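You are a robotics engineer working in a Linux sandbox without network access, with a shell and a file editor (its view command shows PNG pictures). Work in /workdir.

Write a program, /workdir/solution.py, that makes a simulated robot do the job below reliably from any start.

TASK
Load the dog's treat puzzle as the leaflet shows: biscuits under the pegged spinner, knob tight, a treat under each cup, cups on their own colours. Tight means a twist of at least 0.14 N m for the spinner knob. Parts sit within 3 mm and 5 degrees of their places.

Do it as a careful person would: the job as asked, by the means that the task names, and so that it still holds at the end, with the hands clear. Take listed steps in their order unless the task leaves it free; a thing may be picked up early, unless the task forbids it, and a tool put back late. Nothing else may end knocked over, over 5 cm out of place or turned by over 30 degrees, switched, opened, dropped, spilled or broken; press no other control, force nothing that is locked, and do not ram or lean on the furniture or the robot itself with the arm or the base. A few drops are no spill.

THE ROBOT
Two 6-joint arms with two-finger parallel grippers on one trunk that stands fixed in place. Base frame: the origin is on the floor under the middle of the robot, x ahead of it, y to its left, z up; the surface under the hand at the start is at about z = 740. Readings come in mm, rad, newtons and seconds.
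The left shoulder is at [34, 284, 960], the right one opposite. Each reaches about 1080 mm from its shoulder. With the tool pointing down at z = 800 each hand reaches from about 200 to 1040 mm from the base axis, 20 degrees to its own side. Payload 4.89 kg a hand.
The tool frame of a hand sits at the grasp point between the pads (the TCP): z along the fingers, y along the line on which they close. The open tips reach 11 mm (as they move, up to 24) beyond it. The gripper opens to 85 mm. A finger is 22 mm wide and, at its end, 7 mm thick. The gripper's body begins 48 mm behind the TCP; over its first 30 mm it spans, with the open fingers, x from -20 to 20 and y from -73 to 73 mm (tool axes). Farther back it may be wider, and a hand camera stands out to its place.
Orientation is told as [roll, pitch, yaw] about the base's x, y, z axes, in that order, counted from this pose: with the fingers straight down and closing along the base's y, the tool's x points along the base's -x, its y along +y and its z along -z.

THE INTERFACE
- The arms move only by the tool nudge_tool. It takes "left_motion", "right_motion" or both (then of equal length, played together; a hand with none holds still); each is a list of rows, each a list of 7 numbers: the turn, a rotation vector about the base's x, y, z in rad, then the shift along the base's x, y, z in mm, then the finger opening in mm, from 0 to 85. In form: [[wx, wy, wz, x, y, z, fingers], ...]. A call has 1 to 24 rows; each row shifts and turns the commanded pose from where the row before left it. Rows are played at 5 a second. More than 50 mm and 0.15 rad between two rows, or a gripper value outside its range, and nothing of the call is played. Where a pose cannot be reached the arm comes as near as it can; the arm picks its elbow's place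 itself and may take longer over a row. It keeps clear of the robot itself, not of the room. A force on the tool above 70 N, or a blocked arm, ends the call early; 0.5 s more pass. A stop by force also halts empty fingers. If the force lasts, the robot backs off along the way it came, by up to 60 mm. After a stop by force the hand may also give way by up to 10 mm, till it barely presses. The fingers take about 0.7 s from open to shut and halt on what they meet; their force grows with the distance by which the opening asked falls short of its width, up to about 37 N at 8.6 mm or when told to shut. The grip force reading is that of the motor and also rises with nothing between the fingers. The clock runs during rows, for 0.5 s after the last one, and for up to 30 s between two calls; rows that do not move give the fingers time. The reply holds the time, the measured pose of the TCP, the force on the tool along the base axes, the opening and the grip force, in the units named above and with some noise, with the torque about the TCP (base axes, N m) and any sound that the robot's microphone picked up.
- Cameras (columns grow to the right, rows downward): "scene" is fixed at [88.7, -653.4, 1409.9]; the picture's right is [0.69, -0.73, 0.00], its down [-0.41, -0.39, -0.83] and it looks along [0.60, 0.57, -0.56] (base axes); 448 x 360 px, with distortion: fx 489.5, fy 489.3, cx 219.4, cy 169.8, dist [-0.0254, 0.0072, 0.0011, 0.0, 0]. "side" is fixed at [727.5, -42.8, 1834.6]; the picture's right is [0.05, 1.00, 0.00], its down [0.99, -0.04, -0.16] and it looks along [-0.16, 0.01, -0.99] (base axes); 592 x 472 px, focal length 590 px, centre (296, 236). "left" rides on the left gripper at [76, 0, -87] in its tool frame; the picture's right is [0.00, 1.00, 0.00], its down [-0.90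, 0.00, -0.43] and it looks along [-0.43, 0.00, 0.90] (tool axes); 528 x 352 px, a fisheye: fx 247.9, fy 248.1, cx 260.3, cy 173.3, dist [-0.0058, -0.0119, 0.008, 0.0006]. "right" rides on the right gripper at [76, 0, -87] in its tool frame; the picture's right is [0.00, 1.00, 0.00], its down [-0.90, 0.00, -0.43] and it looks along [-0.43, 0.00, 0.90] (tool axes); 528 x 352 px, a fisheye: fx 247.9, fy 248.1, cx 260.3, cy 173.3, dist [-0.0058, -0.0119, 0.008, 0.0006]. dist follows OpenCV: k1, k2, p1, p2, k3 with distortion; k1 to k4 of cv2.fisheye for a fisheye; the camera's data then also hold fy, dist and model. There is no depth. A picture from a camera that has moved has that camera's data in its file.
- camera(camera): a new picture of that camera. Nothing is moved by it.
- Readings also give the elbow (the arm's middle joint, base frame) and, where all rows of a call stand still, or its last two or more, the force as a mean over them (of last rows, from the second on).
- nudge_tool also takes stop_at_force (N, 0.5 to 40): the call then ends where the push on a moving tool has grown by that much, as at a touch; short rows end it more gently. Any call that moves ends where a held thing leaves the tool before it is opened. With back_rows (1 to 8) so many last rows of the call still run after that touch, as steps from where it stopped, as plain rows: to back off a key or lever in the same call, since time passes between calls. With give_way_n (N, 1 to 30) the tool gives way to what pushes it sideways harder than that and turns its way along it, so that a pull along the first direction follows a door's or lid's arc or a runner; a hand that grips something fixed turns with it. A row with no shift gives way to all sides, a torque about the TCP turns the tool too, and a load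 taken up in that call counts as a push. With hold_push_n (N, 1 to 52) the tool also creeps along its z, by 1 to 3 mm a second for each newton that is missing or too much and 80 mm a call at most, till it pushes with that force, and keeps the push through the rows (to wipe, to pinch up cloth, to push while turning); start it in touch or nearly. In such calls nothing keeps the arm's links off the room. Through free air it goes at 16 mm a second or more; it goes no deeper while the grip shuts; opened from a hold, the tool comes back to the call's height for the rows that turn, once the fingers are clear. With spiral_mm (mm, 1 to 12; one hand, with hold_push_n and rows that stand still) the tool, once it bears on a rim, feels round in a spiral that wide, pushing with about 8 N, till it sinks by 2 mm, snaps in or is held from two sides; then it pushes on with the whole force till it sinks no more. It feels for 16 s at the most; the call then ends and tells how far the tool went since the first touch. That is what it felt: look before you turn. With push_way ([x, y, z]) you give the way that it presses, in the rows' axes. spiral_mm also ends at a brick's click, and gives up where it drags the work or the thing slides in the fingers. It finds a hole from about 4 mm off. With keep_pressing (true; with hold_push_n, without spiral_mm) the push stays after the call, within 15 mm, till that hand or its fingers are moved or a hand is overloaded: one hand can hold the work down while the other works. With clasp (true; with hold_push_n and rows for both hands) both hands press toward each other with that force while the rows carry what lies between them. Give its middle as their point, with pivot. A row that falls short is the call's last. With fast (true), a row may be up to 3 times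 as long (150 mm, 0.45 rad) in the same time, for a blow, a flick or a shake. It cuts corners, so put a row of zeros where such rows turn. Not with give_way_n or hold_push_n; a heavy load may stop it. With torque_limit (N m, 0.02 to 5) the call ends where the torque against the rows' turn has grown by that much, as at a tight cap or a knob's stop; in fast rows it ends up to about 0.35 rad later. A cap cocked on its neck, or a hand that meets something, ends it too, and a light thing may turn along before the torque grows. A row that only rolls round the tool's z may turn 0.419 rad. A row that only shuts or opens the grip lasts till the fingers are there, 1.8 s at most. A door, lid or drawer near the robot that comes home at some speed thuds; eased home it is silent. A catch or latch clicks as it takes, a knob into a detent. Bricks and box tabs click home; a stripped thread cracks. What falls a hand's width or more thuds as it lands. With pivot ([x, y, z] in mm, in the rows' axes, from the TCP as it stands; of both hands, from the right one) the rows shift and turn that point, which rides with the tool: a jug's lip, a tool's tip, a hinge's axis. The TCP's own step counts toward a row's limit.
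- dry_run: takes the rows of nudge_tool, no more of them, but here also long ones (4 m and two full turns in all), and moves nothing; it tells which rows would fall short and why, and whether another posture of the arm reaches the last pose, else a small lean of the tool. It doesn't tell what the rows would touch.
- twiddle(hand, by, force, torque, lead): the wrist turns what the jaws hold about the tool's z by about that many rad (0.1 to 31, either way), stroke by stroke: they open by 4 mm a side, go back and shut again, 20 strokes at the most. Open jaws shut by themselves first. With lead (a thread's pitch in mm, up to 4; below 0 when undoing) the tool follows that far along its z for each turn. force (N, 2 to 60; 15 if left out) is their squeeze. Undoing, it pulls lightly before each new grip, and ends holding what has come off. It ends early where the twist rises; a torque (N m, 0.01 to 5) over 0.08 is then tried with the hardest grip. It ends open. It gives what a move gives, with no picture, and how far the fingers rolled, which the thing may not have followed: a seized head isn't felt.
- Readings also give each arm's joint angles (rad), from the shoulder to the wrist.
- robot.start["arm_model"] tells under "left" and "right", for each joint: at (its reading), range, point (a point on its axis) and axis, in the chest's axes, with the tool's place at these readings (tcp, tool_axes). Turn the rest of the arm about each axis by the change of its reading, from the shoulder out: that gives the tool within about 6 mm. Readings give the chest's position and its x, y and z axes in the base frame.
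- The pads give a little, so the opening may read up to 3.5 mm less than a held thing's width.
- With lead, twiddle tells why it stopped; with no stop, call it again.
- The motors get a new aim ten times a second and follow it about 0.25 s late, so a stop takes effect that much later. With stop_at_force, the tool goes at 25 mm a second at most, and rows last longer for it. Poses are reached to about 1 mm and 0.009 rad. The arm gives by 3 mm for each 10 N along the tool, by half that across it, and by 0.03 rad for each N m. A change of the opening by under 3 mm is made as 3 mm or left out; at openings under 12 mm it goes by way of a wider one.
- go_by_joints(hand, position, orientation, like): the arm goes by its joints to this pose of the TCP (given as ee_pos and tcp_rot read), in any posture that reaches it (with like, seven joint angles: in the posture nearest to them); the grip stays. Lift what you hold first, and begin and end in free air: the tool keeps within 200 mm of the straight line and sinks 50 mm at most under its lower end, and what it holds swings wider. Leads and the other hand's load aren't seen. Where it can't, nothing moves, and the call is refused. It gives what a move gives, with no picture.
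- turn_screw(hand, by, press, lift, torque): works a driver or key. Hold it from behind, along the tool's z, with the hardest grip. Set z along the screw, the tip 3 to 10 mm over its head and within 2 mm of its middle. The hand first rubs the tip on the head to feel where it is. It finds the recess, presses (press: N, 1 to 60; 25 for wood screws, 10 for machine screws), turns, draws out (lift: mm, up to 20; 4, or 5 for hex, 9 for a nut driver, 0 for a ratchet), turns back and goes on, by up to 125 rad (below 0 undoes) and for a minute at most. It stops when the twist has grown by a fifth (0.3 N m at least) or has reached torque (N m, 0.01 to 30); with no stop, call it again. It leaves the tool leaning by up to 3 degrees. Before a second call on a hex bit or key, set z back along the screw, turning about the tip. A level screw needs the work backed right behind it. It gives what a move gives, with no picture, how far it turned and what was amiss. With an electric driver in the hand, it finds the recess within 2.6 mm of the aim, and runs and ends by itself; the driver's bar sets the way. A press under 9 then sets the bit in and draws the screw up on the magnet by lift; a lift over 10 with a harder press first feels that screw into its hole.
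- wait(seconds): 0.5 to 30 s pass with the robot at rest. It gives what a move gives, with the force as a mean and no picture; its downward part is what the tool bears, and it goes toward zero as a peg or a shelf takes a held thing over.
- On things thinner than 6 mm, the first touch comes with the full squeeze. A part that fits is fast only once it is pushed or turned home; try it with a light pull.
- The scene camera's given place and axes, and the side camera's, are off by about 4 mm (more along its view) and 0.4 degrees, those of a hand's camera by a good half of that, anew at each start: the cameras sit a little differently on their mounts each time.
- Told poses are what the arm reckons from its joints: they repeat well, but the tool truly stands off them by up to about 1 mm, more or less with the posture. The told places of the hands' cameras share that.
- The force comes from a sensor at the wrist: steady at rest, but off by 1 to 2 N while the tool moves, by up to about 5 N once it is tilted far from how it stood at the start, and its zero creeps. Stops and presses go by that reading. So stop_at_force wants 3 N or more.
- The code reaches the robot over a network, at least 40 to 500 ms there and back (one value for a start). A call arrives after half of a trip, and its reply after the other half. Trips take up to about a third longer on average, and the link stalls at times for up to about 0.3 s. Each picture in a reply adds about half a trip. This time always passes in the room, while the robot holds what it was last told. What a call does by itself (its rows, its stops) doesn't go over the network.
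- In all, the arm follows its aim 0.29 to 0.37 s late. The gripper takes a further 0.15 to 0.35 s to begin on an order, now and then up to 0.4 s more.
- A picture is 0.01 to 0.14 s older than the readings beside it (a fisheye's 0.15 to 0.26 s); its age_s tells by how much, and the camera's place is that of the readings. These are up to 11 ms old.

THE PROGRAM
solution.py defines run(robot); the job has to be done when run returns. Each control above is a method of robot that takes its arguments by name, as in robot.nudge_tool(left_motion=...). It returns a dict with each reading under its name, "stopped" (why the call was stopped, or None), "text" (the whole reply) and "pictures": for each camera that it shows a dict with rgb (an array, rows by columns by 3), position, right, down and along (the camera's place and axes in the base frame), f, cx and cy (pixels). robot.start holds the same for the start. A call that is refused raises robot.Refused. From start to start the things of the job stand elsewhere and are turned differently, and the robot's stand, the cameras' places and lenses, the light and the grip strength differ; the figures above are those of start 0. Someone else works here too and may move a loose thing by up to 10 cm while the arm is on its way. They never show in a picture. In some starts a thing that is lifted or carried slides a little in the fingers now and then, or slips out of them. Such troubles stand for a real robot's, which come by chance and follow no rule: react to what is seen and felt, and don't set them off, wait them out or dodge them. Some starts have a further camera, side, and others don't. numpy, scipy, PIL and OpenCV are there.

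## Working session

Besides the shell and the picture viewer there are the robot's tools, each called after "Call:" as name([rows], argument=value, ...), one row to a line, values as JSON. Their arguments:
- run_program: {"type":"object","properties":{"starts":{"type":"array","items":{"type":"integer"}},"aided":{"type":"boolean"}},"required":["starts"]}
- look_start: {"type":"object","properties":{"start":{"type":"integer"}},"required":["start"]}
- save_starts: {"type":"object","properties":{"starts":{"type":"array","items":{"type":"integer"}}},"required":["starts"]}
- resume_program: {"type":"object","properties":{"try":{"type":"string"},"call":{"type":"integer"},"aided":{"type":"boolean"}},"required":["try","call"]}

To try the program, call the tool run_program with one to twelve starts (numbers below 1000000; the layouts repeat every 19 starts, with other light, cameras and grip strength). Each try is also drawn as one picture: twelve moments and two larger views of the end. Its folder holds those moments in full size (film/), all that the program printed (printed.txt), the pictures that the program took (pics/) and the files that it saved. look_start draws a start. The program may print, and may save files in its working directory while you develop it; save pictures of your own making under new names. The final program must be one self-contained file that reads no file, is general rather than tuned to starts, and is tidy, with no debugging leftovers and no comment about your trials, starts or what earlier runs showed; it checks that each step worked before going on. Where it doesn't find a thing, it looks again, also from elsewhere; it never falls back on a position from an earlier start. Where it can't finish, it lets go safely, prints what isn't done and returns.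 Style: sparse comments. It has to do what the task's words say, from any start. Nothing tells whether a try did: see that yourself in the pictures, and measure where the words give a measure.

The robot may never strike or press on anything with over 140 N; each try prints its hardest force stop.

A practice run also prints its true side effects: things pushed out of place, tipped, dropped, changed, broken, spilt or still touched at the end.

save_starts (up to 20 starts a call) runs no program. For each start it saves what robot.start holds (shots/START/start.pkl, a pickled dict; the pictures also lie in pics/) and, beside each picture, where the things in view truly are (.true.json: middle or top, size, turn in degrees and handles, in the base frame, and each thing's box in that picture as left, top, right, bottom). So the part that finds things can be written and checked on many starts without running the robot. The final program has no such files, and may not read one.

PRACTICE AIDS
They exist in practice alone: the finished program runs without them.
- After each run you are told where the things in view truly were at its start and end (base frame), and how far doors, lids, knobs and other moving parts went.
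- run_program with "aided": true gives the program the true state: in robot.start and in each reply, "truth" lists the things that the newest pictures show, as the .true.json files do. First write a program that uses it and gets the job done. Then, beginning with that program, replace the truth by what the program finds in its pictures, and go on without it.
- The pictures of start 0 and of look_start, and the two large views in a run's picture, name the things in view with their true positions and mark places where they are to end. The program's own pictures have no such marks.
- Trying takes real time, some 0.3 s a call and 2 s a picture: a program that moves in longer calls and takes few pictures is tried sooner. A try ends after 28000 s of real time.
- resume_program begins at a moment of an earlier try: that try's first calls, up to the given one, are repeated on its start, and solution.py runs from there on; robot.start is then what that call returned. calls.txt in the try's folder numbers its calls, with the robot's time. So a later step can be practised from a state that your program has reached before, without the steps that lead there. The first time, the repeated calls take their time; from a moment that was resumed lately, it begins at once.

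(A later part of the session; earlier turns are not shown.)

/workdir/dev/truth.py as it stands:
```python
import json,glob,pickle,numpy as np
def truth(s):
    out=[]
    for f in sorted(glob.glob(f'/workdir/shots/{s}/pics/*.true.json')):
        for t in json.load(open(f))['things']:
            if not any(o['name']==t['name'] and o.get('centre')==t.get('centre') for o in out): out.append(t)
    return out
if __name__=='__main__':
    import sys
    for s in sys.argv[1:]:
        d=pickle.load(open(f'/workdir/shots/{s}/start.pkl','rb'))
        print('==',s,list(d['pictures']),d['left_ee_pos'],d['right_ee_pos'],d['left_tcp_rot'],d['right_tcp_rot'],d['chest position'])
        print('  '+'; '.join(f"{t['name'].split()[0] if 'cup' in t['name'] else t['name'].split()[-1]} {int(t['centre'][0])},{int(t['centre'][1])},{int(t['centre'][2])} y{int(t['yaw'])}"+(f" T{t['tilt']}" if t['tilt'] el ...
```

```bash
cd /workdir; cat dev/parts/d_arm.py dev/parts/e_world.py
```

```text
# ---------------------------------------------------------------- arms

def tool_pose(at, yaw, lean=0.0):
    """Fingers down, turned by yaw; a positive lean points them away from the camera's side."""
    return pose(at, (0, 0, yaw)) @ pose(turn=(0, -lean, 0)) @ DOWN


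def raised(T, z):
    return shift(z=z - T[2, 3]) @ T


class Arm:
    def __init__(self, job, name):
        self.job, self.name = job, name
        self.side = 1 if name == "left" else -1
        start = job.robot.start
        model = start["arm_model"][name]
        points, across = np.array(model["point"]), np.array(model["axis"][1])
        self.shoulder = points[0] + start["chest position"]
        self.offset = (points[6] - points[0]) @ across
        roll = np.array(model["axis"][6])
        wrist = points[6] + roll * ((points[5] - points[6]) @ roll)
        links = np.diff(np.vstack([points[[1, 3, 4]], wrist, model["tcp"]]), axis=0)
        upper, fore, self.wrist, self.last_link = norm(links - np.outer(links @ across, across))
        self.length = upper + fore
        self.camera = Camera()
        self.opening, self.parked = OPEN, False
        self.held = self.hold = None

    def read(self, what):
        return np.array(self.job.reading[f"{self.name}_{what}"])

    @property
    def T(self):
        return pose(self.read("ee_pos"), Rotation.from_euler("xyz", self.read("tcp_rot")).as_rotvec()) @ DOWN

    def posture(self, T):
        """Spare reach, direction of the arm's plane and the hand's yaw against that plane."""
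        z = T[..., :3, 2]
        w = T[..., :3, 3] - self.last_link * z - self.shoulder
        out = np.arctan2(w[..., 1], w[..., 0]) - np.arcsin(np.clip(self.offset / norm(w[..., :2]), -1, 1))
        across = np.stack([-np.sin(out), np.cos(out), 0 * out], -1)
        spare = self.length - norm(w - self.offset * across - self.wrist * unit(np.cross(z, across)))
        yaw = np.arctan2(-T[..., 1, 0] - T[..., 0, 1], T[..., 1, 1] - T[..., 0, 0])
        return spare, out, wrap(yaw - out)

    def strain(self, T):
        """Cost of holding these tool poses; infinite where the arm cannot."""
        spare, _, yaw = self.posture(T)
        lean = np.arccos(np.clip(-T[..., 2, 2], -1, 1))
        across = np.clip(-self.side * T[..., 1, 3] - 100, 0, None)
        cost = np.clip(30 - spare, 0, None) / 12 + 0.15 * yaw ** 2 + 1.5 * lean ** 2 + across / 100
        return np.where((spare > 8) & (abs(yaw) < 2.8 - 0.5 * lean) & (lean < 1.25), cost, np.inf)

    def coordinates(self, T):
        _, out, yaw = self.posture(T)
        return np.r_[T[:3, 3], rotvec(T @ DOWN @ spin(-out - yaw)), out + yaw]

    def between(self, start, end, step):
        """Poses on the way from start to end, with the wrist turning the way its stop allows."""
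        a, b = self.coordinates(start), self.coordinates(end)
        n = int(np.ceil(max(norm(b[:3] - a[:3]) / step, (norm(b[3:6] - a[3:6]) + abs(b[6] - a[6])) / 0.135, 1)))
        return [pose(c[:3], c[3:6]) @ spin(c[6]) @ DOWN for c in np.linspace(a, b, n + 1)[1:]]

    def within_reach(self, T):
        for _ in range(4):
            spare, out, _ = self.posture(T)
            T = shift(np.cos(out) * min(spare - 5, 0), np.sin(out) * min(spare - 5, 0)) @ T
        return T

    def rows(self, targets, step):
        rows, last = [], self.T
        for target in targets:
            for T in self.between(last, target, step):
                rows.append([*rotvec(T @ inv(last)).tolist(), *(T[:3, 3] - last[:3, 3]).tolist(), self.opening])
                last = T
        return rows

    def play(self, rows, **options):
        for i in range(0, len(rows), 24):
            stopped = self.job.call("nudge_tool", **{self.name + "_motion": rows[i:i + 24]}, **options)
            if stopped:
                return stopped
        return None

    def pause(self, n=1):
        return [[0, 0, 0, 0, 0, 0, self.opening]] * n

    def go(self, *targets, step=45.0):
        """Moves through free air and checks the arrival."""
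        for _ in range(3):
            stopped = self.play(self.rows(targets, step) + self.pause())
            if stopped:
                raise Trouble(f"{self.name} arm: {stopped}")
            miss = inv(targets[-1]) @ self.T
            if norm(miss[:3, 3]) < 3 and norm(rotvec(miss)) < 0.03:
                return
            targets = targets[-1:]
        raise Trouble(f"{self.name} arm fell short")

    def trim(self, target):
        """Takes out what is left of the way to a pose that has nearly been reached."""
        for _ in range(2):
            miss = inv(target) @ self.T
            if norm(miss[:3, 3]) > 0.35 or norm(rotvec(miss)) > 0.008:
                self.play(self.rows([target], 2) + self.pause())

    def feel(self, target, force=4.0, step=2.5):
        """Moves slowly until something is touched; returns the way that is left."""
        self.play(self.rows([target], step), stop_at_force=force)
        return norm(target[:3, 3] - self.T[:3, 3])

    def fingers(self, opening):
        self.opening = float(np.clip(opening, 0, OPEN))
        self.play(self.pause(3))
        return float(self.read("grip_width"))

    def gripping(self):
        return self.read("grip_width") > self.opening + 2

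    def look(self):
        picture = self.job.robot.camera(camera=self.name)["pictures"][self.name]
        return View(picture, self.camera, self.T, float(self.read("grip_width")))

    def view_pose(self, point, yaw, lean, distance, ahead=0.25, side=0.0):
        """Tool pose from which the camera sees the point, clear of the fingers."""
        T = tool_pose((0, 0, 0), self.posture(tool_pose(point, 0))[1] + yaw, lean)
        T[:3, 3] = point - T[:3, :3] @ (LENS + distance * unit(np.array([-np.sin(ahead), side, np.cos(ahead)])))
        return T


# ---------------------------------------------------------------- the scene

class Thing:
    def __init__(self, kind, T, score=1.0):
        self.kind, self.shape, self.T, self.score = kind, SHAPES[kind], T, score
        self.level = False

    @property
    def at(self):
        return self.T[:3, 3]

    def solids(self):
        return [apply(self.T, solid) for solid in self.shape.solids]


class Slot:
    """A part's place on the base, and the thing that has been put there."""

    def __init__(self, kind, local):
        self.kind, self.local, self.thing = kind, local, None


class Ground:
    """Height map of everything on the table, with three widths of safety margin."""

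    CELL, ORIGIN, SIZE = 1.5, np.float32([200, -800]), (800, 1070)

    def __init__(self, table, solids):
        plan = np.full(self.SIZE, table, np.float32)
        for solid in sorted(solids, key=lambda s: s[:, 2].max()):
            corners = np.round((solid[:, 1::-1] - self.ORIGIN[::-1]) / self.CELL).astype(np.int32)
            cv2.fillConvexPoly(plan, cv2.convexHull(corners), float(solid[:, 2].max()))
        self.maps = [plan] + [cv2.dilate(plan, cv2.getStructuringElement(cv2.MORPH_ELLIPSE, (n, n))) for n in (3, 7, 15)]

    def index(self, points):
        cell = np.clip(((points[..., :2] - self.ORIGIN) / self.CELL + 0.5).astype(np.int32), 0, np.array(self.SIZE) - 1)
        return cell[..., 0] * self.SIZE[1] + cell[..., 1]

    def depth(self, points, margins=(1,)):
        """How far each set of points must rise to be above everything, for each margin."""
        index = self.index(points)
        return [(self.maps[m].ravel()[index] - points[..., 2]).max(-1) for m in margins]


class Scene:
    """Where the mat, the base and the parts were last seen."""

    def __init__(self):
        self.base = self.mat = self.holder = None
        self.base_shape = base_shape(CUPS)
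        self.table = TABLE_HEIGHT
        self.things, self.slots = [], []

    def find_fixtures(self, views):
        """Finds the base and the mat, and balances the cameras' colours on the mat."""
        top = self.table + MAT_THICKNESS + BASE_HEIGHT
        base, score = best_rectangle(views, (140, 88), top, lambda c: likeness(c, "base"), np.arange(0, PI, 0.05))
        if score < 0.3:
            raise Trouble("the puzzle base is not in view")
        around = apply(base, np.vstack([walk(oblong(140 + d, 88 + d, -BASE_HEIGHT), 8)[0] for d in (20, 35)]))
        for camera in {view.camera for view in views}:
            rgb = np.vstack([v.sample(v.project(around)[None])[0][v.shows(v.project(around))] for v in views if v.camera is camera])
            rgb = rgb[(np.hypot(*chroma(rgb)) < 0.08) & (rgb.min(1) > 30) & (rgb.max(1) < 245)]
            if len(rgb) > 30:
                camera.gain /= np.median(rgb / rgb.mean(1, keepdims=True), 0)
        self.base = max((fit(self.base_shape, base @ spin(a), views, UPRIGHT, COARSE) for a in (0, PI)), key=lambda p: p[1])[0]
        mat, _ = best_rectangle(views, MAT_HALF, self.base[2, 3] - BASE_HEIGHT, lambda c: 1 - likeness(c, "wood"), np.arange(-PI, 0, 0.02))
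        self.mat = mat

    def refine_fixtures(self, views, top):
        self.table = top - BASE_HEIGHT - MAT_THICKNESS
        self.mat = fit(SHAPES["mat"], raised(self.mat, top - BASE_HEIGHT), views, FLAT, COARSE)[0]
        guesses = [self.mat @ spin(a) @ shift(*HOLDER) for a in (0, PI)]
        self.holder = Thing("holder", *max((fit(SHAPES["holder"], T, views, (3, 3) + FLAT[2:]) for T in guesses), key=lambda p: p[1]))

    def lay_out_slots(self, views):
        """The leaflet's steps in order; each cup's place is the collar of its colour."""
        collars = []
        for at in COLLARS:
            ring = apply(self.base, circle(14.5, 9, *at))
            collars.append(max(CUPS, key=lambda c: sum((likeness(v.sample(v.project(ring)[None]), c) * v.shows(v.project(ring))).sum() for v in views)))
        if len(set(collars)) < len(CUPS):
            raise Trouble("the collars' colours are unclear")
        self.base_shape = base_shape(collars)
        self.slots = ([Slot("biscuit", shift(x, 0, -10) @ spin(PI / 2)) for x in WELLS]
                      + [Slot("spinner", shift(POST, 0, 7)), Slot("knob", shift(POST, 0, 26)), Slot("peg", shift(PEG_HOLE, 0, 11.3))]
                      + [Slot("treat", shift(*at, 8.5)) for at in COLLARS]
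                      + [Slot(colour, shift(*at, 18)) for colour, at in zip(collars, COLLARS)])

    def placed(self):
        return [slot.thing for slot in self.slots if slot.thing]

    def move_base(self, T):
        for thing in self.placed():
            thing.T = T @ inv(self.base) @ thing.T
        self.base = T

    def refit_base(self, views, covers=()):
        """Corrects the base's pose from nearby views; false if it is not where it was."""
        covers = [*covers, *(solid for thing in self.placed() for solid in thing.solids())]
        T, score = fit(self.base_shape, self.base, views, (30, 30, 0.5) + FLAT[3:], (8, 4, 2, 1.5), covers=covers)
        note("base", score, (inv(self.base) @ T)[:3, 3], np.degrees(heading(inv(self.base) @ T)))
        if score > 0.55:
            self.move_base(T)
        return score > 0.55

    def floor(self, points):
        """Height of the table, mat or base under points."""
        on_mat = (abs(apply(inv(self.mat), points)[..., :2]) < MAT_HALF).all(-1)
        on_base = (abs(apply(inv(self.base), points)[..., :2]) < (140, 88)).all(-1)
        return np.where(on_base, self.table + MAT_THICKNESS + BASE_HEIGHT, self.table + MAT_THICKNESS * on_mat)

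    def ground(self, without=None):
        solids = [apply(self.mat, SHAPES["mat"].points)] + [apply(raised(self.base, self.table + MAT_THICKNESS + BASE_HEIGHT), s) for s in self.base_shape.solids]
        for thing in self.things + self.placed() + [self.holder]:
            if thing and thing is not without:
                solids += thing.solids()
        for back in range(0, 140, 3):
            solids.append(apply(self.mat, lattice([-290, 290], [LEAFLET_FOOT + back, LEAFLET_FOOT + 210], [2 * back - 5])))
        return Ground(self.table, solids)

    def sightings(self, kind, view):
        """Rays of the patches in a view that could be a loose part of this kind, with their places."""
        least, most = SILHOUETTES[kind]
        found = []
        for ray, solid_angle, saturation, cut in view.blobs(kind, 3 if view.eye[2] - self.table > 300 else 5):
            if ray[2] > -0.45:
                continue
            at = view.eye + ray * (self.table + 20 - view.eye[2]) / ray[2]
            x, y, _ = apply(inv(self.mat), [at])[0]
            area = solid_angle * norm(at - view.eye) ** 2
            in_leaflet = abs(x) < 290 and y > LEAFLET_FOOT + 12
            if in_leaflet or abs(x) > MAT_HALF[0] + 250 or not -MAT_HALF[1] - 80 < y < MAT_HALF[1] + 250:
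                continue
            if least * (0.3 if cut else 0.5) < area < 1.6 * most and abs(saturation / COLOURS[kind][1] - 1) < 0.3:
                taken = [thing.at for thing in self.placed() if thing.kind == kind] + [self.holder.at]
                if kind == "knob":
                    taken.append(apply(self.base, [(POST, 0, 14)])[0])
                if kind == "biscuit" or kind in CUPS and area < 1.3 * least:
                    taken += list(apply(self.base, [(*collar, 5) for collar in COLLARS]))
                if all(norm(np.cross(point - view.eye, ray)) > 9 for point in taken):
                    found.append((view, ray, at, cut))
        return found

    def candidates(self, kind, views, known):
        """Known parts seen again, and points where another seems to be with the views that show it best."""
        left = sorted((s for view in views for s in self.sightings(kind, view)), key=lambda s: (s[3], norm(s[2] - s[0].eye)))
        reach = 40 if kind == "spinner" else 14
        again, new = [], []
        for thing in known:
            others = [s for s in left if norm(np.cross(thing.at - s[0].eye, s[1])) > (1.5 * reach if s[3] else 0.6 * reach)]
            again += [thing] * (len(others) < len(left))
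            left = others
        while left:
            group, (view, ray, at, cut) = [left[0]], left[0]
            line = view.eye + np.outer((self.table + np.arange(5, 70, 3) - view.eye[2]) / ray[2], ray)
            for other in views:
                gaps = [(norm(np.cross(line - other.eye, s[1])).min(), i) for i, s in enumerate(left) if s[0] is other]
                if other is not view and gaps and min(gaps)[0] < reach:
                    group.append(left[min(gaps)[1]])
            left = [s for s in left if not any(s is member for member in group)]
            across = [(np.eye(3) - np.outer(s[1], s[1])) * (0.1 if s[3] else 1) for s in group]
            at = np.linalg.solve(sum(across) + 0.005 * np.eye(3), sum(A @ s[0].eye for A, s in zip(across, group)) + 0.005 * at)
            showing = sorted((v for v in views if v.shows(v.project(at + circle(6, 0, n=6))).all()), key=lambda v: norm(v.eye - at))
            if len(showing) > cut:
                new.append((at, showing[:3]))
        return again, new

    def identify(self, kind, at, views):
        T, score = recognise(kind, at, views, self.floor)
        # Where both faces look alike, the top is the upper one, or on a toppled part the outer one.
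        x, y, _ = apply(inv(self.mat), [T[:3, 3]])[0] / (*MAT_HALF, 1)
        outward = self.mat[:3, 0] * x if abs(x) > abs(y) else self.mat[:3, 1] * y
        if kind in REVERSIBLE and T[:3, 2] @ (UP + 0.3 * unit(outward)) < 0:
            T = T @ pose(turn=(PI, 0, 0))
        note("  seen", kind, T[:3, 3], T[2, 2], score)
        return Thing(kind, T, score)

    def update(self, views, wanted=None):
        """Brings the list of loose parts up to date with what the views show."""
        seen = []
        for kind in {slot.kind: None for slot in self.slots if not slot.thing}:
            again, new = self.candidates(kind, views, [t for t in self.things if t.kind == kind and t is not wanted])
            seen += again + [self.identify(kind, *candidate) for candidate in new]
        seen = sorted((thing for thing in seen if thing.score > 0.42), key=lambda thing: -thing.score)
        for thing in self.things:
            ring = thing.at + circle(25, 0, n=8)
            plain = sum(v.shows(v.project(ring)).all() and unit(v.eye - thing.at)[2] > 0.75 for v in views)
            if thing is not wanted and plain < 2:
                seen.append(thing)
        self.things = []
        for thing in seen:
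            others = self.things + self.placed() + [self.holder]
            apart = all(norm(thing.at - t.at) > 0.85 * (thing.shape.core + t.shape.core) for t in others)
            if apart and sum(t.kind == thing.kind for t in others) <= COUNTS[thing.kind]:
                self.things.append(thing)

    def settle(self, thing):
        """Sets a part that stands flat on the mat or the table to that surface's known height."""
        floors = self.floor(apply(thing.T, thing.shape.points))
        z = floors.max() - thing.shape.points[:, 2].min()
        if thing.T[2, 2] > np.cos(0.17 if np.ptp(floors) == 0 else 0.06) and abs(thing.at[2] - z) < 3.5:
            thing.T, thing.level = pose((*thing.at[:2], z), (0, 0, heading(thing.T))), True
```

```bash
cd /workdir; cat dev/parts/f_plan.py
```

```text
# ---------------------------------------------------------------- planning

# Where the pads can bear: heading of the grip, width, places along the part, lowest and highest point.
FLANKS = {"biscuit": [(PI / 2, 45.7, (-4, 4), -8, 8), (0, 20.3, (16.7,), -8, 8), (0, 20.3, (-16.7,), -8, 8)],
          "spinner": [(0, 36, (-8, -4, 0, 4, 8), -7, 7)], "knob": [(0, 29.8, (0,), -4.5, 9.5)],
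          "peg": [(0, 16, (0,), 2.7, 22.5)], "treat": [(0, 20, (0,), -6.6, 6.6)],
          **{colour: [(0, 41.4, (0,), -10, 15)] for colour in CUPS}}
LEANS = [0.0, PI] + [s * a for a in (0.15, 0.3, 0.45, 0.6, 0.8, 1.0, 1.3, 1.57, 2.0, 2.4) for s in (-1, 1)]
TURNS = np.array([spin(k * PI / 12) for k in range(24)])
APPROACH_PLAY, RELEASE_PLAY = 13.0, 8.0
# How far a part may fall when it is let go over its place.
DROPS = {"biscuit": 9.5, "treat": 4.5, **{colour: 1.0 for colour in CUPS}}


class Grips:
    """Tool poses in a part's frame: each row is one grip, repeated around the part's axis."""

    def __init__(self, kind, turn, width, places, low, high):
        flank = lattice(places, [0], np.linspace(low, high, 40))
        turns = TURNS[::12] if kind in BONES else TURNS
        rows = []
        for lean, across, depth in product(LEANS, (0, -4, 4), (-4.5, -3, -1.5, 0, 1.5, 3, 5, 7.5)):
            tip = tool_pose(flank.mean(0), 0, lean) @ shift(across, 0, depth)
            x, _, z = apply(inv(tip), flank).T
            held = (abs(x) < 9.5) & (z < 0)
            bite = min(np.ptp(flank[held, 2]), 1.4 * -z[held].min()) if held.any() else 0
            if bite > 4.2 and (kind != "spinner" or abs(lean) < 0.7):
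                cost = 14 / bite + (x[held].mean() / 5) ** 2 + 0.02 * abs(across) + abs(np.mean(places)) / 6
                rows.append((turns @ spin(turn) @ tip @ shift(z=-tip_reach(width)), cost, lean == across == 0))
        self.width = width
        self.poses, self.cost, self.axial = map(np.array, zip(*rows))


@lru_cache(None)
def grips_of(kind):
    return [Grips(kind, *flank) for flank in FLANKS[kind]]


class Move:
    """An arm, its grip on a part, and where the part goes: into a slot or down on the mat."""

    def __init__(self, cost=np.inf, arm=None, width=0.0, grip=None, goal=None, slot=None):
        self.cost, self.arm, self.width, self.grip, self.goal, self.slot = cost, arm, width, grip, goal, slot


class Planner:
    """Chooses views and grips for one part among everything else on the table."""

    def __init__(self, arms, scene, thing=None):
        self.arms, self.scene, self.thing = arms, scene, thing
        self.ground = scene.ground(without=thing)

    def rise(self, poses, points):
        """How far the hand must rise to be clear, by a tight, a fair and a wide margin."""
        parts = np.array_split(poses.astype(np.float32), len(poses) // 500 + 1)
        return np.hstack([self.ground.depth(apply(part, points), (1, 2, 3)) for part in parts])

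    def rate(self, poses, width, play, slack):
        """Each arm's cost for tool poses, where the hand may have to stay up to slack mm higher."""
        flat = poses.reshape(-1, 4, 4)
        cost = np.array([arm.strain(flat) for arm in self.arms]) + 4 * flat[:, 2, 1] ** 2
        able = np.flatnonzero(np.isfinite(cost).any(0))
        if len(able):
            tight, fair, wide = self.rise(flat[able], hand_points(width, width + play))
            rise = np.maximum(tight, min(slack, 0))
            crowding = 1.2 * (fair > rise + 0.5) + 0.3 * (wide > rise + 0.5) + 0.4 * np.maximum(tight, 0)
            cost[:, able] += np.where(tight > slack, np.inf, crowding)
        return cost.reshape(-1, *poses.shape[:-2])

    def best_move(self, take, grips, ends, width, slack, keyed=False):
        """Cheapest pair of a grip (with costs take) and a tool pose in ends that holds it the same way."""
        put = self.rate(ends, width, RELEASE_PLAY, slack)
        total = take + (put if keyed else put.min(2, keepdims=True))
        a, row, k = np.unravel_index(total.argmin(), total.shape)
        end = ends[row, k if keyed else put[a, row].argmin()]
        return Move(total[a, row, k], self.arms[a], width, grips[row, k], end @ inv(grips[row, k]))

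    def free_spots(self, arms):
        """Open places on the mat that the arms reach with the fingers down, best first."""
        mat, radius = self.scene.mat, norm(self.thing.shape.points).max()
        room = cv2.distanceTransform(np.uint8(self.ground.maps[0] < mat[2, 3] + 3), cv2.DIST_L2, 5) * Ground.CELL
        spots = apply(mat, lattice(*(np.linspace(radius + 12 - h, h - radius - 12, int(h / 12)) for h in MAT_HALF), [0]))
        room = room.ravel()[self.ground.index(spots)] - radius
        poses = np.array([tool_pose(spot + 30 * UP, 0) for spot in spots])
        cost = sum(np.minimum(arm.strain(poses), 6) for arm in arms) + norm(spots - self.thing.at) / 250 - np.minimum(room, 65) / 12
        chosen = []
        for k in np.argsort(cost):
            if room[k] > 8 and len(chosen) < 4 and all(norm(spots[k] - other) > 50 for other in chosen):
                chosen.append(spots[k])
        return chosen

    def relay(self, take, grips, width, arms):
        """Best move that sets the part down in the open: upright, or else on its side."""
        spots = self.free_spots(arms)
        for rest in (np.eye(4), pose(turn=(0, PI / 2, 0)), pose(turn=(0, -PI / 2, 0))):
            rest = shift(z=-apply(rest, self.thing.shape.points)[:, 2].min()) @ rest
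            moves = [self.best_move(take, grips, shift(*spot) @ TURNS @ rest @ grips[:, :1], width, 2.0) for spot in spots]
            move = min(moves + [Move()], key=lambda m: m.cost)
            if np.isfinite(move.cost) or abs(self.thing.T[2, 2]) > 0.5 and self.thing.T[2, 2] > 0:
                break
        return move

    def plan(self, slot):
        """The best way to bring the part to its slot, or else to a place where it is easier to take."""
        kind, seat = slot.kind, self.scene.base @ slot.local
        nearest = max(self.arms, key=lambda arm: arm.posture(tool_pose(seat[:3, 3], 0))[0])
        direct, options = [Move()], []
        for grips in grips_of(kind):
            take = self.rate(self.thing.T @ grips.poses, grips.width, APPROACH_PLAY, -1.2) + grips.cost[:, None]
            able = np.isfinite(take).any((0, 2))
            if able.any():
                options.append((take[:, able], grips.poses[able], grips.width))
            able &= grips.axial | (kind != "knob")
            if able.any():
                poses = grips.poses[able]
                direct.append(self.best_move(take[:, able], poses, seat @ poses, grips.width, DROPS.get(kind, -0.5), kind in CUPS))
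        best = min(direct, key=lambda m: m.cost)
        best.slot = slot
        detour = {"peg": 15.0, "biscuit": 7.0}.get(kind, 5.0)
        for take, poses, width in options:
            if take.min() + detour < best.cost:
                move = self.relay(take, poses, width, [self.arms[take.min((1, 2)).argmin()], nearest])
                move.cost += detour
                best = min(best, move, key=lambda m: m.cost)
        if not np.isfinite(best.cost):
            raise Trouble(f"no way to grip the {kind}")
        return best

    def viewpoints(self, point, arms):
        """An arm and two tool poses from which it sees the point well."""
        options = []
        for arm in arms:
            for yaw, lean, ahead in product((0, -0.7, 0.7, -1.4, 1.4, -2.1, 2.1), (0, 0.15, 0.3, 0.45, 0.6), (0, 0.25)):
                pair = np.array([arm.view_pose(point, yaw, lean, 195 + 40 * lean, ahead, side) for side in (-0.42, 0.42)])
                lift = np.maximum(self.headroom(pair, hand_points(OPEN, OPEN)), 0)
                pair[:, 2, 3] += lift
                rays = unit(apply(pair, [LENS]) - point)
                hidden = self.ground.depth(point + rays * np.arange(10, 120, 4)[:, None], (1,))[0] > 0
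                cost = arm.strain(pair).mean() + 3 * hidden.sum() + 6 * (1 - rays[..., 2]).mean() + lift.mean() / 25
                options.append((cost + 0.5 * arm.parked, arm, pair))
        cost, arm, pair = min(options, key=lambda option: option[0])
        if not np.isfinite(cost):
            raise Trouble("that place is out of reach")
        return arm, pair

    def headroom(self, poses, points):
        """How far poses must rise for the points to pass over everything, even a part not yet seen."""
        points = apply(poses, points)
        return np.maximum(self.ground.depth(points, (3,))[0] + 10, self.scene.table + 66 - points[..., 2].min(-1))
```

```bash
cd /workdir; cat dev/parts/g_job.py; cat dev/replay.py dev/ed.py dev/off.py
```

```text
# ---------------------------------------------------------------- the job

THREAD_PITCH, TIGHTENING = 1.25, 0.25
KNOB_THREAD = 7.5


class Job:
    def __init__(self, robot):
        self.robot, self.reading = robot, robot.start
        self.arms = [Arm(self, name) for name in HANDS]
        self.scene = Scene()
        self.knob_tight = False

    def call(self, name, **arguments):
        try:
            self.reading = getattr(self.robot, name)(**arguments)
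        except self.robot.Refused as refusal:
            raise Trouble(f"refused: {refusal}")
        note("   call", name, self.reading["stopped"]) if self.reading["stopped"] and "as much as" not in self.reading["stopped"] else 0
        return self.reading["stopped"]

    def planner(self, thing=None):
        return Planner(self.arms, self.scene, thing)

    # -------- getting about

    def travel(self, arm, *targets):
        """Goes to the first target over the top of everything, then straight through the others."""
        for other in self.arms:
            if other is not arm and not other.parked:
                self.park(other)
        self.fly(arm, *targets)

    def fly(self, arm, target, *more):
        arm.parked = False
        z = 1000.0
        if self.scene.holder:
            path = np.array([arm.T] + arm.between(arm.T, target, 12))
            points = hand_points(arm.opening, arm.opening)
            if arm.held:
                points = np.vstack([points, apply(arm.hold, arm.held.shape.points[::4])])
            z = (path[:, 2, 3] + self.planner().headroom(path, points)).max()
        ends = [arm.within_reach(raised(T, z)) for T in (arm.T, target)]
        arm.go(*[end for end, T in zip(ends, (arm.T, target)) if z > T[2, 3] + 1], target, *more)

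    def park(self, arm):
        self.fly(arm, tool_pose((480, arm.side * 500, 1000), 0))
        arm.parked = True

    # -------- looking

    def survey(self, sweep=0):
        """Pictures of the whole table; each sweep takes them from other places."""
        views = []
        for arm in self.arms:
            for x, y in ([(620, 230), (740, 230), (850, 230)], [(560, 420), (820, 420), (800, 60), (560, 60)])[sweep % 2]:
                self.travel(arm, arm.within_reach(tool_pose((x, arm.side * y, 1040), -0.5 * arm.side * (sweep // 2))))
                views.append(arm.look())
        return views

    def close_up(self, point, thing=None):
        arm, pair = self.planner(thing).viewpoints(point, [arm for arm in self.arms if not arm.held])
        arm.opening = OPEN
        views = []
        for T in sorted(pair, key=lambda T: norm(T[:3, 3] - arm.T[:3, 3])):
            self.travel(arm, T)
            views.append(arm.look())
        return views

    def calibrate(self, arm):
        """Feels the height of the base, then corrects the camera's mount on views of it."""
        scene = self.scene
        spots = [tool_pose(at + tip_reach(0) * UP, 0) for at in apply(scene.base, lattice([-120, -40, 50], [-60, 60], [0]))]
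        crowding = self.planner().rise(np.array(spots), hand_points(0, 0))[2]
        spot = spots[np.argmin(arm.strain(np.array(spots)) + crowding)]
        arm.opening = 0.0
        self.travel(arm, shift(z=14) @ spot)
        if arm.feel(shift(z=-12) @ spot, step=2) < 1:
            raise Trouble("the base is not where it was seen")
        top = arm.T[2, 3] - tip_reach(0) + 0.2
        arm.go(shift(z=40) @ spot)
        arm.opening = OPEN
        views = []
        for yaw, lean, distance, ahead in ((0, 0.45, 230, 0.2), (1.3, 0.3, 200, 0.2), (0, -0.15, 215, 0.45), (-1.3, 0.3, 200, 0.2)):
            T = arm.within_reach(arm.view_pose(scene.base[:3, 3], yaw, lean, distance, ahead))
            self.travel(arm, shift(z=max(self.planner().headroom(T[None], hand_points(OPEN, OPEN))[0], 0)) @ T)
            views.append(arm.look())
        base, score = fit(scene.base_shape, raised(scene.base, top), views, FLAT, (10, 6, 3, 2, 1.5, 1.5), calibrate=True)
        note("calibrated", arm.name, top, score, base[:3, 3], arm.camera.mount[:3], 1000 * arm.camera.mount[3:])
        if score < 0.5:
            raise Trouble("the base does not look as expected")
        scene.base = base
        return views

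    def prepare(self):
        scene = self.scene
        for sweep in range(3):
            try:
                views = self.survey(sweep)
                scene.find_fixtures(views)
                scene.refine_fixtures(views, scene.base[2, 3])
                near = [view for arm in reversed(self.arms) for view in self.calibrate(arm)]
                scene.refine_fixtures(views + near, scene.base[2, 3])
                scene.lay_out_slots(near)
                return scene.update(views)
            except Trouble as trouble:
                print("Looking again:", trouble)
                scene.holder = None
        raise Hopeless("the puzzle base was not found")

    def locate(self, slot, skip):
        """Finds a loose part for the slot and takes a close look at it."""
        scene, seat, sweep = self.scene, (self.scene.base @ slot.local)[:3, 3], 0
        for _ in range(10):
            known = sorted((t for t in scene.things if t.kind == slot.kind), key=lambda t: (t.score < 0.55, norm(t.at - seat)))
            if not known:
                if sweep == 3:
                    raise Hopeless(f"no {slot.kind} was found")
                scene.update(self.survey(sweep))
                sweep += 1
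                continue
            wanted = known[skip % len(known)]
            scene.update(self.close_up(wanted.at, wanted), wanted)
            for thing in scene.things:
                if thing.kind == slot.kind and thing not in known and norm(thing.at - wanted.at) < 30 and thing.score > 0.5:
                    scene.settle(thing)
                    return thing
        raise Trouble(f"no clear view of the {slot.kind}")

    # -------- handling

    def pick(self, thing, move):
        arm, scene = move.arm, self.scene
        closing = (thing.T @ move.grip)[:3, 1]
        back = unit(UP - closing * closing[2])
        arm.opening = move.width + APPROACH_PLAY
        self.travel(arm, shift(*50 * back) @ thing.T @ move.grip)
        T, score = fit(thing.shape, thing.T, [arm.look()], (5, 5, 0.02, 2e-4, 2e-4, 0.1), (8, 5, 3, 2, 1.5))
        note("pregrasp", thing.kind, score, T[:3, 3] - thing.at, np.degrees(rotvec(T @ inv(thing.T))[2]))
        if score < 0.4 or norm(T[:3, 3] - thing.at) > 6:
            raise Trouble(f"the {thing.kind} has moved")
        thing.T = T
        target = T @ move.grip
        arm.go(shift(*42 * back) @ target)
        if arm.feel(target, 5) > 2:
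            raise Trouble(f"the fingers met something beside the {thing.kind}")
        arm.trim(target)
        width = arm.fingers(move.width - 7)
        note("grip", thing.kind, width, (inv(target) @ arm.T)[:3, 3], arm.read("grasp_force"))
        if not move.width - 4.5 < width < move.width + 3:
            raise Trouble(f"the {thing.kind} is not between the fingers")
        scene.things.remove(thing)
        # Closing the fingers centres the part between them.
        arm.held, arm.hold = thing, inv(arm.T) @ thing.T
        arm.hold[1, 3] = inv(move.grip)[1, 3]
        if arm.feel(shift(*15 * back) @ arm.T, 10) > 5:
            self.release(arm)
            raise Trouble(f"the {thing.kind} is stuck")

    def check_hold(self, arm, view):
        """Corrects where the part sits between the fingers."""
        thing, tool = arm.held, arm.T
        if not arm.gripping():
            raise Trouble(f"the {thing.kind} slipped out")
        start = tool @ arm.hold
        slack = (2, 0.5, 0.3, 0.005, 0.005, 0.005) if thing.level else (2, 0.5, 0.6, 0.01, 0.04, 0.01)
        T, score = fit(thing.shape, start, [view], slack, (6, 4, 2, 1.5), tool[:3, :3])
        note("hold", thing.kind, score, (inv(tool) @ T)[:3, 3] - arm.hold[:3, 3], np.degrees(rotvec(inv(tool) @ T @ inv(arm.hold))))
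        wide = [fit(thing.shape, shift(*dz * tool[:3, 2]) @ start, [view], (3, 0.5, 6, 0.01, 0.2, 0.03), COARSE, tool[:3, :3]) for dz in (0, 6)]
        slid, better = max(wide, key=lambda pair: pair[1])
        note("wide", thing.kind, better, (inv(tool) @ slid)[:3, 3] - arm.hold[:3, 3], np.degrees(rotvec(inv(tool) @ slid @ inv(arm.hold))))
        arm.hold = inv(tool) @ (slid if better > score + 0.15 else T)

    def release(self, arm):
        """Opens the fingers a little and draws them up clear of the part."""
        thing, arm.held = arm.held, None
        if thing:
            thing.T = arm.T @ arm.hold
            self.scene.things.append(thing)
        arm.fingers(arm.read("grip_width") + RELEASE_PLAY)
        closing = arm.T[:3, 1]
        arm.go(arm.within_reach(shift(*35 * unit(UP - closing * closing[2])) @ arm.T), step=12)

    def set_down(self, arm, goal):
        self.travel(arm, shift(z=15) @ goal @ inv(arm.hold))
        self.check_hold(arm, arm.look())
        arm.go(shift(z=12) @ goal @ inv(arm.hold))
        arm.feel(shift(z=-8) @ goal @ inv(arm.hold), 3.5, 1.5)
        self.release(arm)

    def way_in(self, slot, local):
        """The part's poses on its way into the slot: above it first, seated last."""
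        scene = self.scene
        seat = scene.base @ local
        clear = scene.ground().depth(apply(seat, SHAPES[slot.kind].points), (2,))[0] + 5
        if slot.kind == "biscuit":
            clear = 22
        if slot.kind != "peg":
            return [shift(z=clear) @ seat, seat]
        # The peg enters the spinner's hole wherever that is, and swings it over the hole in the base.
        post = scene.base @ shift(POST)
        turn = wrap(heading(inv(post) @ next(t.T for t in scene.placed() if t.kind == "spinner")), PI)
        swing = [post @ spin(a) @ inv(post) @ seat for a in np.linspace(turn, 0, int(abs(turn) / 0.15) + 2)]
        return [shift(z=32) @ swing[0]] + [shift(z=17) @ T for T in swing] + [seat]

    def insert(self, arm, move):
        scene, slot, kind = self.scene, move.slot, move.slot.kind
        local = inv(scene.base) @ move.goal
        for attempt in range(3):
            above = self.way_in(slot, local)[0] @ inv(arm.hold)
            if attempt:
                arm.go(above, step=8)
            else:
                self.travel(arm, above)
            view = arm.look()
            self.check_hold(arm, view)
            if not scene.refit_base([view], [apply(arm.T @ arm.hold, solid) for solid in arm.held.shape.solids]):
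                raise Trouble("the base has moved")
            above, *way, seat = [T @ inv(arm.hold) for T in self.way_in(slot, local)]
            rise = max(self.planner().rise(seat[None], hand_points(move.width, move.width + RELEASE_PLAY))[0, 0], 0)
            if rise > DROPS.get(kind, 0) + 2:
                raise Trouble(f"the {kind} sits too high in the fingers")
            arm.go(above)
            arm.trim(above)
            if all(self.ease_in(arm, T, kind, attempt > 0) for T in way):
                short = KNOB_THREAD if kind == "knob" else rise
                if self.ease_in(arm, shift(z=short) @ seat, kind, attempt > 0, 2.5):
                    return self.tighten(arm) if kind == "knob" else self.release(arm)
        raise Trouble(f"the {kind} does not go into its place")

    def ease_in(self, arm, target, kind, search, beyond=0.0):
        """Lowers the held part to a pose by feel; with search, it feels around for a hole that it missed."""
        snug = kind in ("spinner", "knob", "peg")
        arm.feel(shift(z=-beyond) @ target, 7 if snug else 4, 2)
        if arm.T[2, 3] > target[2, 3] + 2 and snug and search:
            arm.play(arm.pause(3), hold_push_n=10, spiral_mm=4, push_way=[0, 0, -1])
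            arm.feel(shift(z=-beyond) @ raised(arm.T, target[2, 3]), 7, 2)
        note("ease", kind, arm.T[:3, 3] - target[:3, 3], arm.read("contact_force"))
        if not arm.gripping():
            raise Trouble(f"the {kind} slipped out")
        return arm.T[2, 3] < target[2, 3] + 2

    def tighten(self, arm):
        arm.held = None
        for _ in range(6):
            stopped = self.call("twiddle", hand=arm.name, by=20, force=15, torque=TIGHTENING, lead=THREAD_PITCH)
            note("twiddle", arm.T[:3, 3], self.reading["fingers rolled"], self.reading["strokes"], arm.read("grip_width"))
            if stopped:
                self.knob_tight = "torque asked for" in stopped
                break
        arm.opening = float(arm.read("grip_width"))
        arm.go(shift(z=45) @ arm.T)

    def nudge(self, slot, T):
        """Slides a biscuit to the middle of its well under the shut fingertips."""
        seat = self.scene.base @ slot.local
        grips = np.array([tool_pose((0, 0, 8 + tip_reach(0)), yaw) for yaw in (0, PI)])
        cost = np.array([arm.strain(T @ grips) + arm.parked for arm in self.arms])
        a, k = np.unravel_index(cost.argmin(), cost.shape)
        if not np.isfinite(cost.min()):
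            raise Trouble("the well is out of reach")
        arm = self.arms[a]
        arm.opening = 0.0
        self.travel(arm, shift(z=10) @ T @ grips[k])
        arm.feel(shift(z=-4) @ T @ grips[k], 4, 1.5)
        end = raised(seat @ inv(T) @ arm.T, arm.T[2, 3])
        arm.play(arm.pause(4) + arm.rows([end], 0.7) + arm.pause(2), hold_push_n=4)
        arm.go(shift(z=15) @ arm.T, step=4)

    # -------- checking

    def seated(self, slot, views):
        """The part's pose in the slot's frame if the views show it there, else None."""
        scene, seat, shape = self.scene, self.scene.base @ slot.local, SHAPES[slot.kind]
        ground = scene.ground(without=slot.thing)
        turns = np.arange(-5, 5) * PI / 10 if slot.kind == "spinner" else [0.0]
        slack = (3, 3, 3, 0.03, 0.03, 0.3)
        T, score = max((fit(shape, seat @ spin(a), views, slack, (8, 5, 3, 2, 1.5), ground=ground) for a in turns), key=lambda pair: pair[1])
        off = inv(seat) @ T
        note("seated", slot.kind, score, off[:3, 3], np.degrees(rotvec(off)))
        if score < 0.45 or abs(off[2, 3]) > 3 or off[2, 2] < np.cos(0.12) or norm(off[:2, 3]) > 5:
            return None
        return fit(shape, seat @ pose((*off[:2, 3], 0), (0, 0, heading(off))), views, FLAT, (2, 1.5), ground=ground)[0]

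    def inspect(self, slot):
        """Looks whether the slot holds its part, and centres a biscuit that lies off."""
        scene = self.scene
        for _ in range(5):
            seat = scene.base @ slot.local
            scene.things = [t for t in scene.things if t.kind != slot.kind or norm(t.at[:2] - seat[:2, 3]) > 10]
            views = self.close_up(seat[:3, 3] + 12 * UP)
            if not scene.refit_base(views, [apply(seat, solid) for solid in SHAPES[slot.kind].solids]):
                raise Trouble("the base has moved")
            T = self.seated(slot, views)
            if T is None:
                break
            off = inv(scene.base @ slot.local) @ T
            note("off", slot.kind, off[:2, 3], np.degrees(heading(off)))
            if slot.kind != "biscuit" or norm(off[:2, 3]) < 1.8 and abs(heading(off)) < np.radians(3):
                slot.thing = Thing(slot.kind, T)
                break
            self.nudge(slot, T)
        if slot.kind == "knob":
            spinner = next(other for other in scene.slots if other.kind == "spinner")
            T = self.seated(spinner, views)
            spinner.thing.T = spinner.thing.T if T is None else T
        scene.update(views)
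        return slot.thing is not None

    def recover(self):
        """Puts down what is held, if anything, and frees the hands."""
        for arm in self.arms:
            if arm.held and arm.gripping():
                thing = arm.held
                thing.T = arm.T @ arm.hold
                take = np.where([other is arm for other in self.arms], 0, np.inf)[:, None, None]
                move = self.planner(thing).relay(take, inv(arm.hold)[None, None], float(arm.read("grip_width")), [arm])
                if np.isfinite(move.cost):
                    self.set_down(arm, move.goal)
            if arm.held or not arm.parked and arm.T[2, 3] < self.scene.table + 100:
                self.release(arm)

    def bring(self, slot, skip):
        for _ in range(4):
            thing = self.locate(slot, skip)
            move = self.planner(thing).plan(slot)
            note("move", thing.kind, move.arm.name, move.cost, "direct" if move.slot else "relay", move.width, thing.level, move.grip[:3, 3], move.grip[:3, 2])
            self.pick(thing, move)
            if move.slot:
                return self.insert(move.arm, move)
            self.set_down(move.arm, move.goal)
            skip = 0

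    def fill(self, slot):
        for attempt in range(4):
            try:
                try:
                    self.bring(slot, attempt // 2)
                except Trouble as trouble:
                    print("Trying again:", trouble)
                    self.recover()
                if self.inspect(slot):
                    return
            except Trouble as trouble:
                print("Trying again:", trouble)
        raise Hopeless(f"the {slot.kind} could not be put in its place")

    def work(self):
        self.prepare()
        for slot in self.scene.slots:
            self.fill(slot)


def run(robot):
    job = Job(robot)
    try:
        job.work()
        print("The puzzle is loaded.")
    except Hopeless as trouble:
        missing = [slot.kind for slot in job.scene.slots if not slot.thing] or ["everything"]
        print(f"Stopped: {trouble}. Not done: {', '.join(missing)}.")
    for arm in job.arms:
        try:
            job.recover()
            arm.opening = OPEN
            job.park(arm)
        except Trouble as trouble:
            print("Could not withdraw:", trouble)
"""Re-runs a run's own program offline on its logged replies."""
import sys,pickle,cv2,numpy as np
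class End(BaseException): pass
class Replay:
    class Refused(Exception): pass
    def __init__(s,run,stop=None):
        s.start,s.log=pickle.load(open(f'/workdir/runs/{run}/log.pkl','rb')); s.i=0; s.stop=stop
    def __getattr__(s,name):
        def f(**kw):
            if s.i>=len(s.log) or s.i==s.stop: raise End()
            n,k,o=s.log[s.i]; s.i+=1
            if n!=name: print('DIVERGED',s.i,n,name); raise End()
            o=dict(o); o['pictures']={c:dict(p,rgb=cv2.imdecode(p['rgb'],1)) for c,p in o['pictures'].items()}
            return o
        return f
def load(run):
    g={}; src=open(f'/workdir/runs/{run}/solution.py').read().split('# ================= development')[0]; exec(compile(src,run,'exec'),g); return g
def capture(run,method,stop=None,quiet=True):
    """Deep copies of (job,args) at each call of a Job method."""
    import copy
    g=load(run); got=[]; r=Replay(run,stop); job=g['Job'](r); orig=getattr(g['Job'],method)
    if quiet: g['note']=lambda *a:None
    def hook(self,*a,**k):
        rb=self.robot; self.robot=None; got.append((r.i,*copy.deepcopy((self,a)))); self.robot=rb; return orig(self,*a,**k)
    setattr(g['Job'],method,hook)
    try: job.work()
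    except (End,g['Trouble']): pass
    return g,got,r
def sub(f,a,b,n=1):
    f='/workdir/dev/parts/'+f
    s=open(f).read(); assert a in s,(f,a); assert n==0 or s.count(a)==1,(f,a,s.count(a)); open(f,'w').write(s.replace(a,b))
def between(f,a,b,new):
    f='/workdir/dev/parts/'+f
    s=open(f).read(); i=s.index(a); j=s.index(b,i) if b else len(s); open(f,'w').write(s[:i]+new+s[j:])
import os
for f in sorted(os.listdir('/workdir/dev/parts')): exec(compile(open(f'/workdir/dev/parts/{f}').read(),f,'exec'))
import pickle,glob,time
from truth import truth
from mont import mont
np.set_printoptions(precision=2,suppress=True,linewidth=200)
def tp(t): return pose(t['centre'],(0,0,np.radians(t['yaw'])))
def kindof(t): return t['name'].split()[0] if 'cup' in t['name'] else t['name'].split()[-1]
def loadset(s):
    log,_=pickle.load(open(f'/workdir/dev/data/{s}.pkl','rb')); cams={h:Camera() for h in HANDS}
    for e in log:
        p=dict(e['pic']); p['rgb']=cv2.imdecode(p['rgb'],1); e['v']=View(p,cams[e['hand']],e['T'],e['w'])
    return log,cams
SETS=sorted(int(f.split('/')[-1][:-4]) for f in glob.glob('/workdir/dev/data/*.pkl'))
def draw(v,items=(),k=2,crop=None):
    im=cv2.resize(np.clip(v.rgb[:,:,::-1],0,255).astype(np.uint8),None,fx=k,fy=k,interpolation=cv2.INTER_CUBIC)
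    c,_=cv2.findContours(cv2.resize(v.blind,None,fx=k,fy=k,interpolation=0),cv2.RETR_LIST,cv2.CHAIN_APPROX_NONE); cv2.drawContours(im,c,-1,(0,255,0),1)
    for sh,T in items:
        P=outline(sh,inv(T)[:3]@np.r_[v.eye,1])[0]
        for p in v.project(apply(T,P)): cv2.circle(im,tuple(np.round(p*k+(k-1)/2).astype(int).tolist()),0,(255,255,255),-1)
    if crop:
        p=(v.project([items[0][1][:3,3]])[0]*k).astype(int); im=np.pad(im,((crop,crop),(crop,crop),(0,0)))[max(p[1],0):max(p[1],0)+2*crop,max(p[0],0):max(p[0],0)+2*crop]
    return im
def prep(s):
    log,cams=loadset(s); tr=truth(s); b=[t for t in tr if 'base' in t['name']][0]; B=raised0(tp(b),776); sv=[e['v'] for e in log if e['tag']=='survey']
    G=apply(B,np.vstack([walk(oblong(140+d,88+d,-28),8)[0] for d in (20,35)]))
    for h in HANDS:
        px=np.vstack([v.sample(v.project(G)[None])[0][v.shows(v.project(G))] for v in sv if v.camera is cams[h]]); px=px[np.hypot(*chroma(px))<.07]; cams[h].gain[:]=1/np.median(px/px.mean(1,keepdims=True),0)
        cams[h].B=fit(base_shape(CUPS),B,[e['v'] for e in log if e['tag']=='calib' and e['hand']==h],FLAT,(10,6,3,2,1.5,1.5),calibrate=True)[0]
    for e in log:
        p=dict(e['pic']); p['rgb']=cv2.imdecode(p['rgb'],1); e['v']=View(p,cams[e['hand']],e['T'],e['w'])
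    return log,cams,tr
def raised0(T,z): return shift(z=z-T[2,3])@T
def crop(v,P,r=30,k=4,img=None):
    c=v.project([P])[0].astype(int); im=np.pad((np.clip(v.rgb,0,255) if img is None else np.dstack([img*255]*3))[:,:,::-1].astype(np.uint8),((r,r),(r,r),(0,0)))[c[1]:c[1]+2*r,c[0]:c[0]+2*r]
    return cv2.resize(im,None,fx=k,fy=k,interpolation=cv2.INTER_CUBIC)
```

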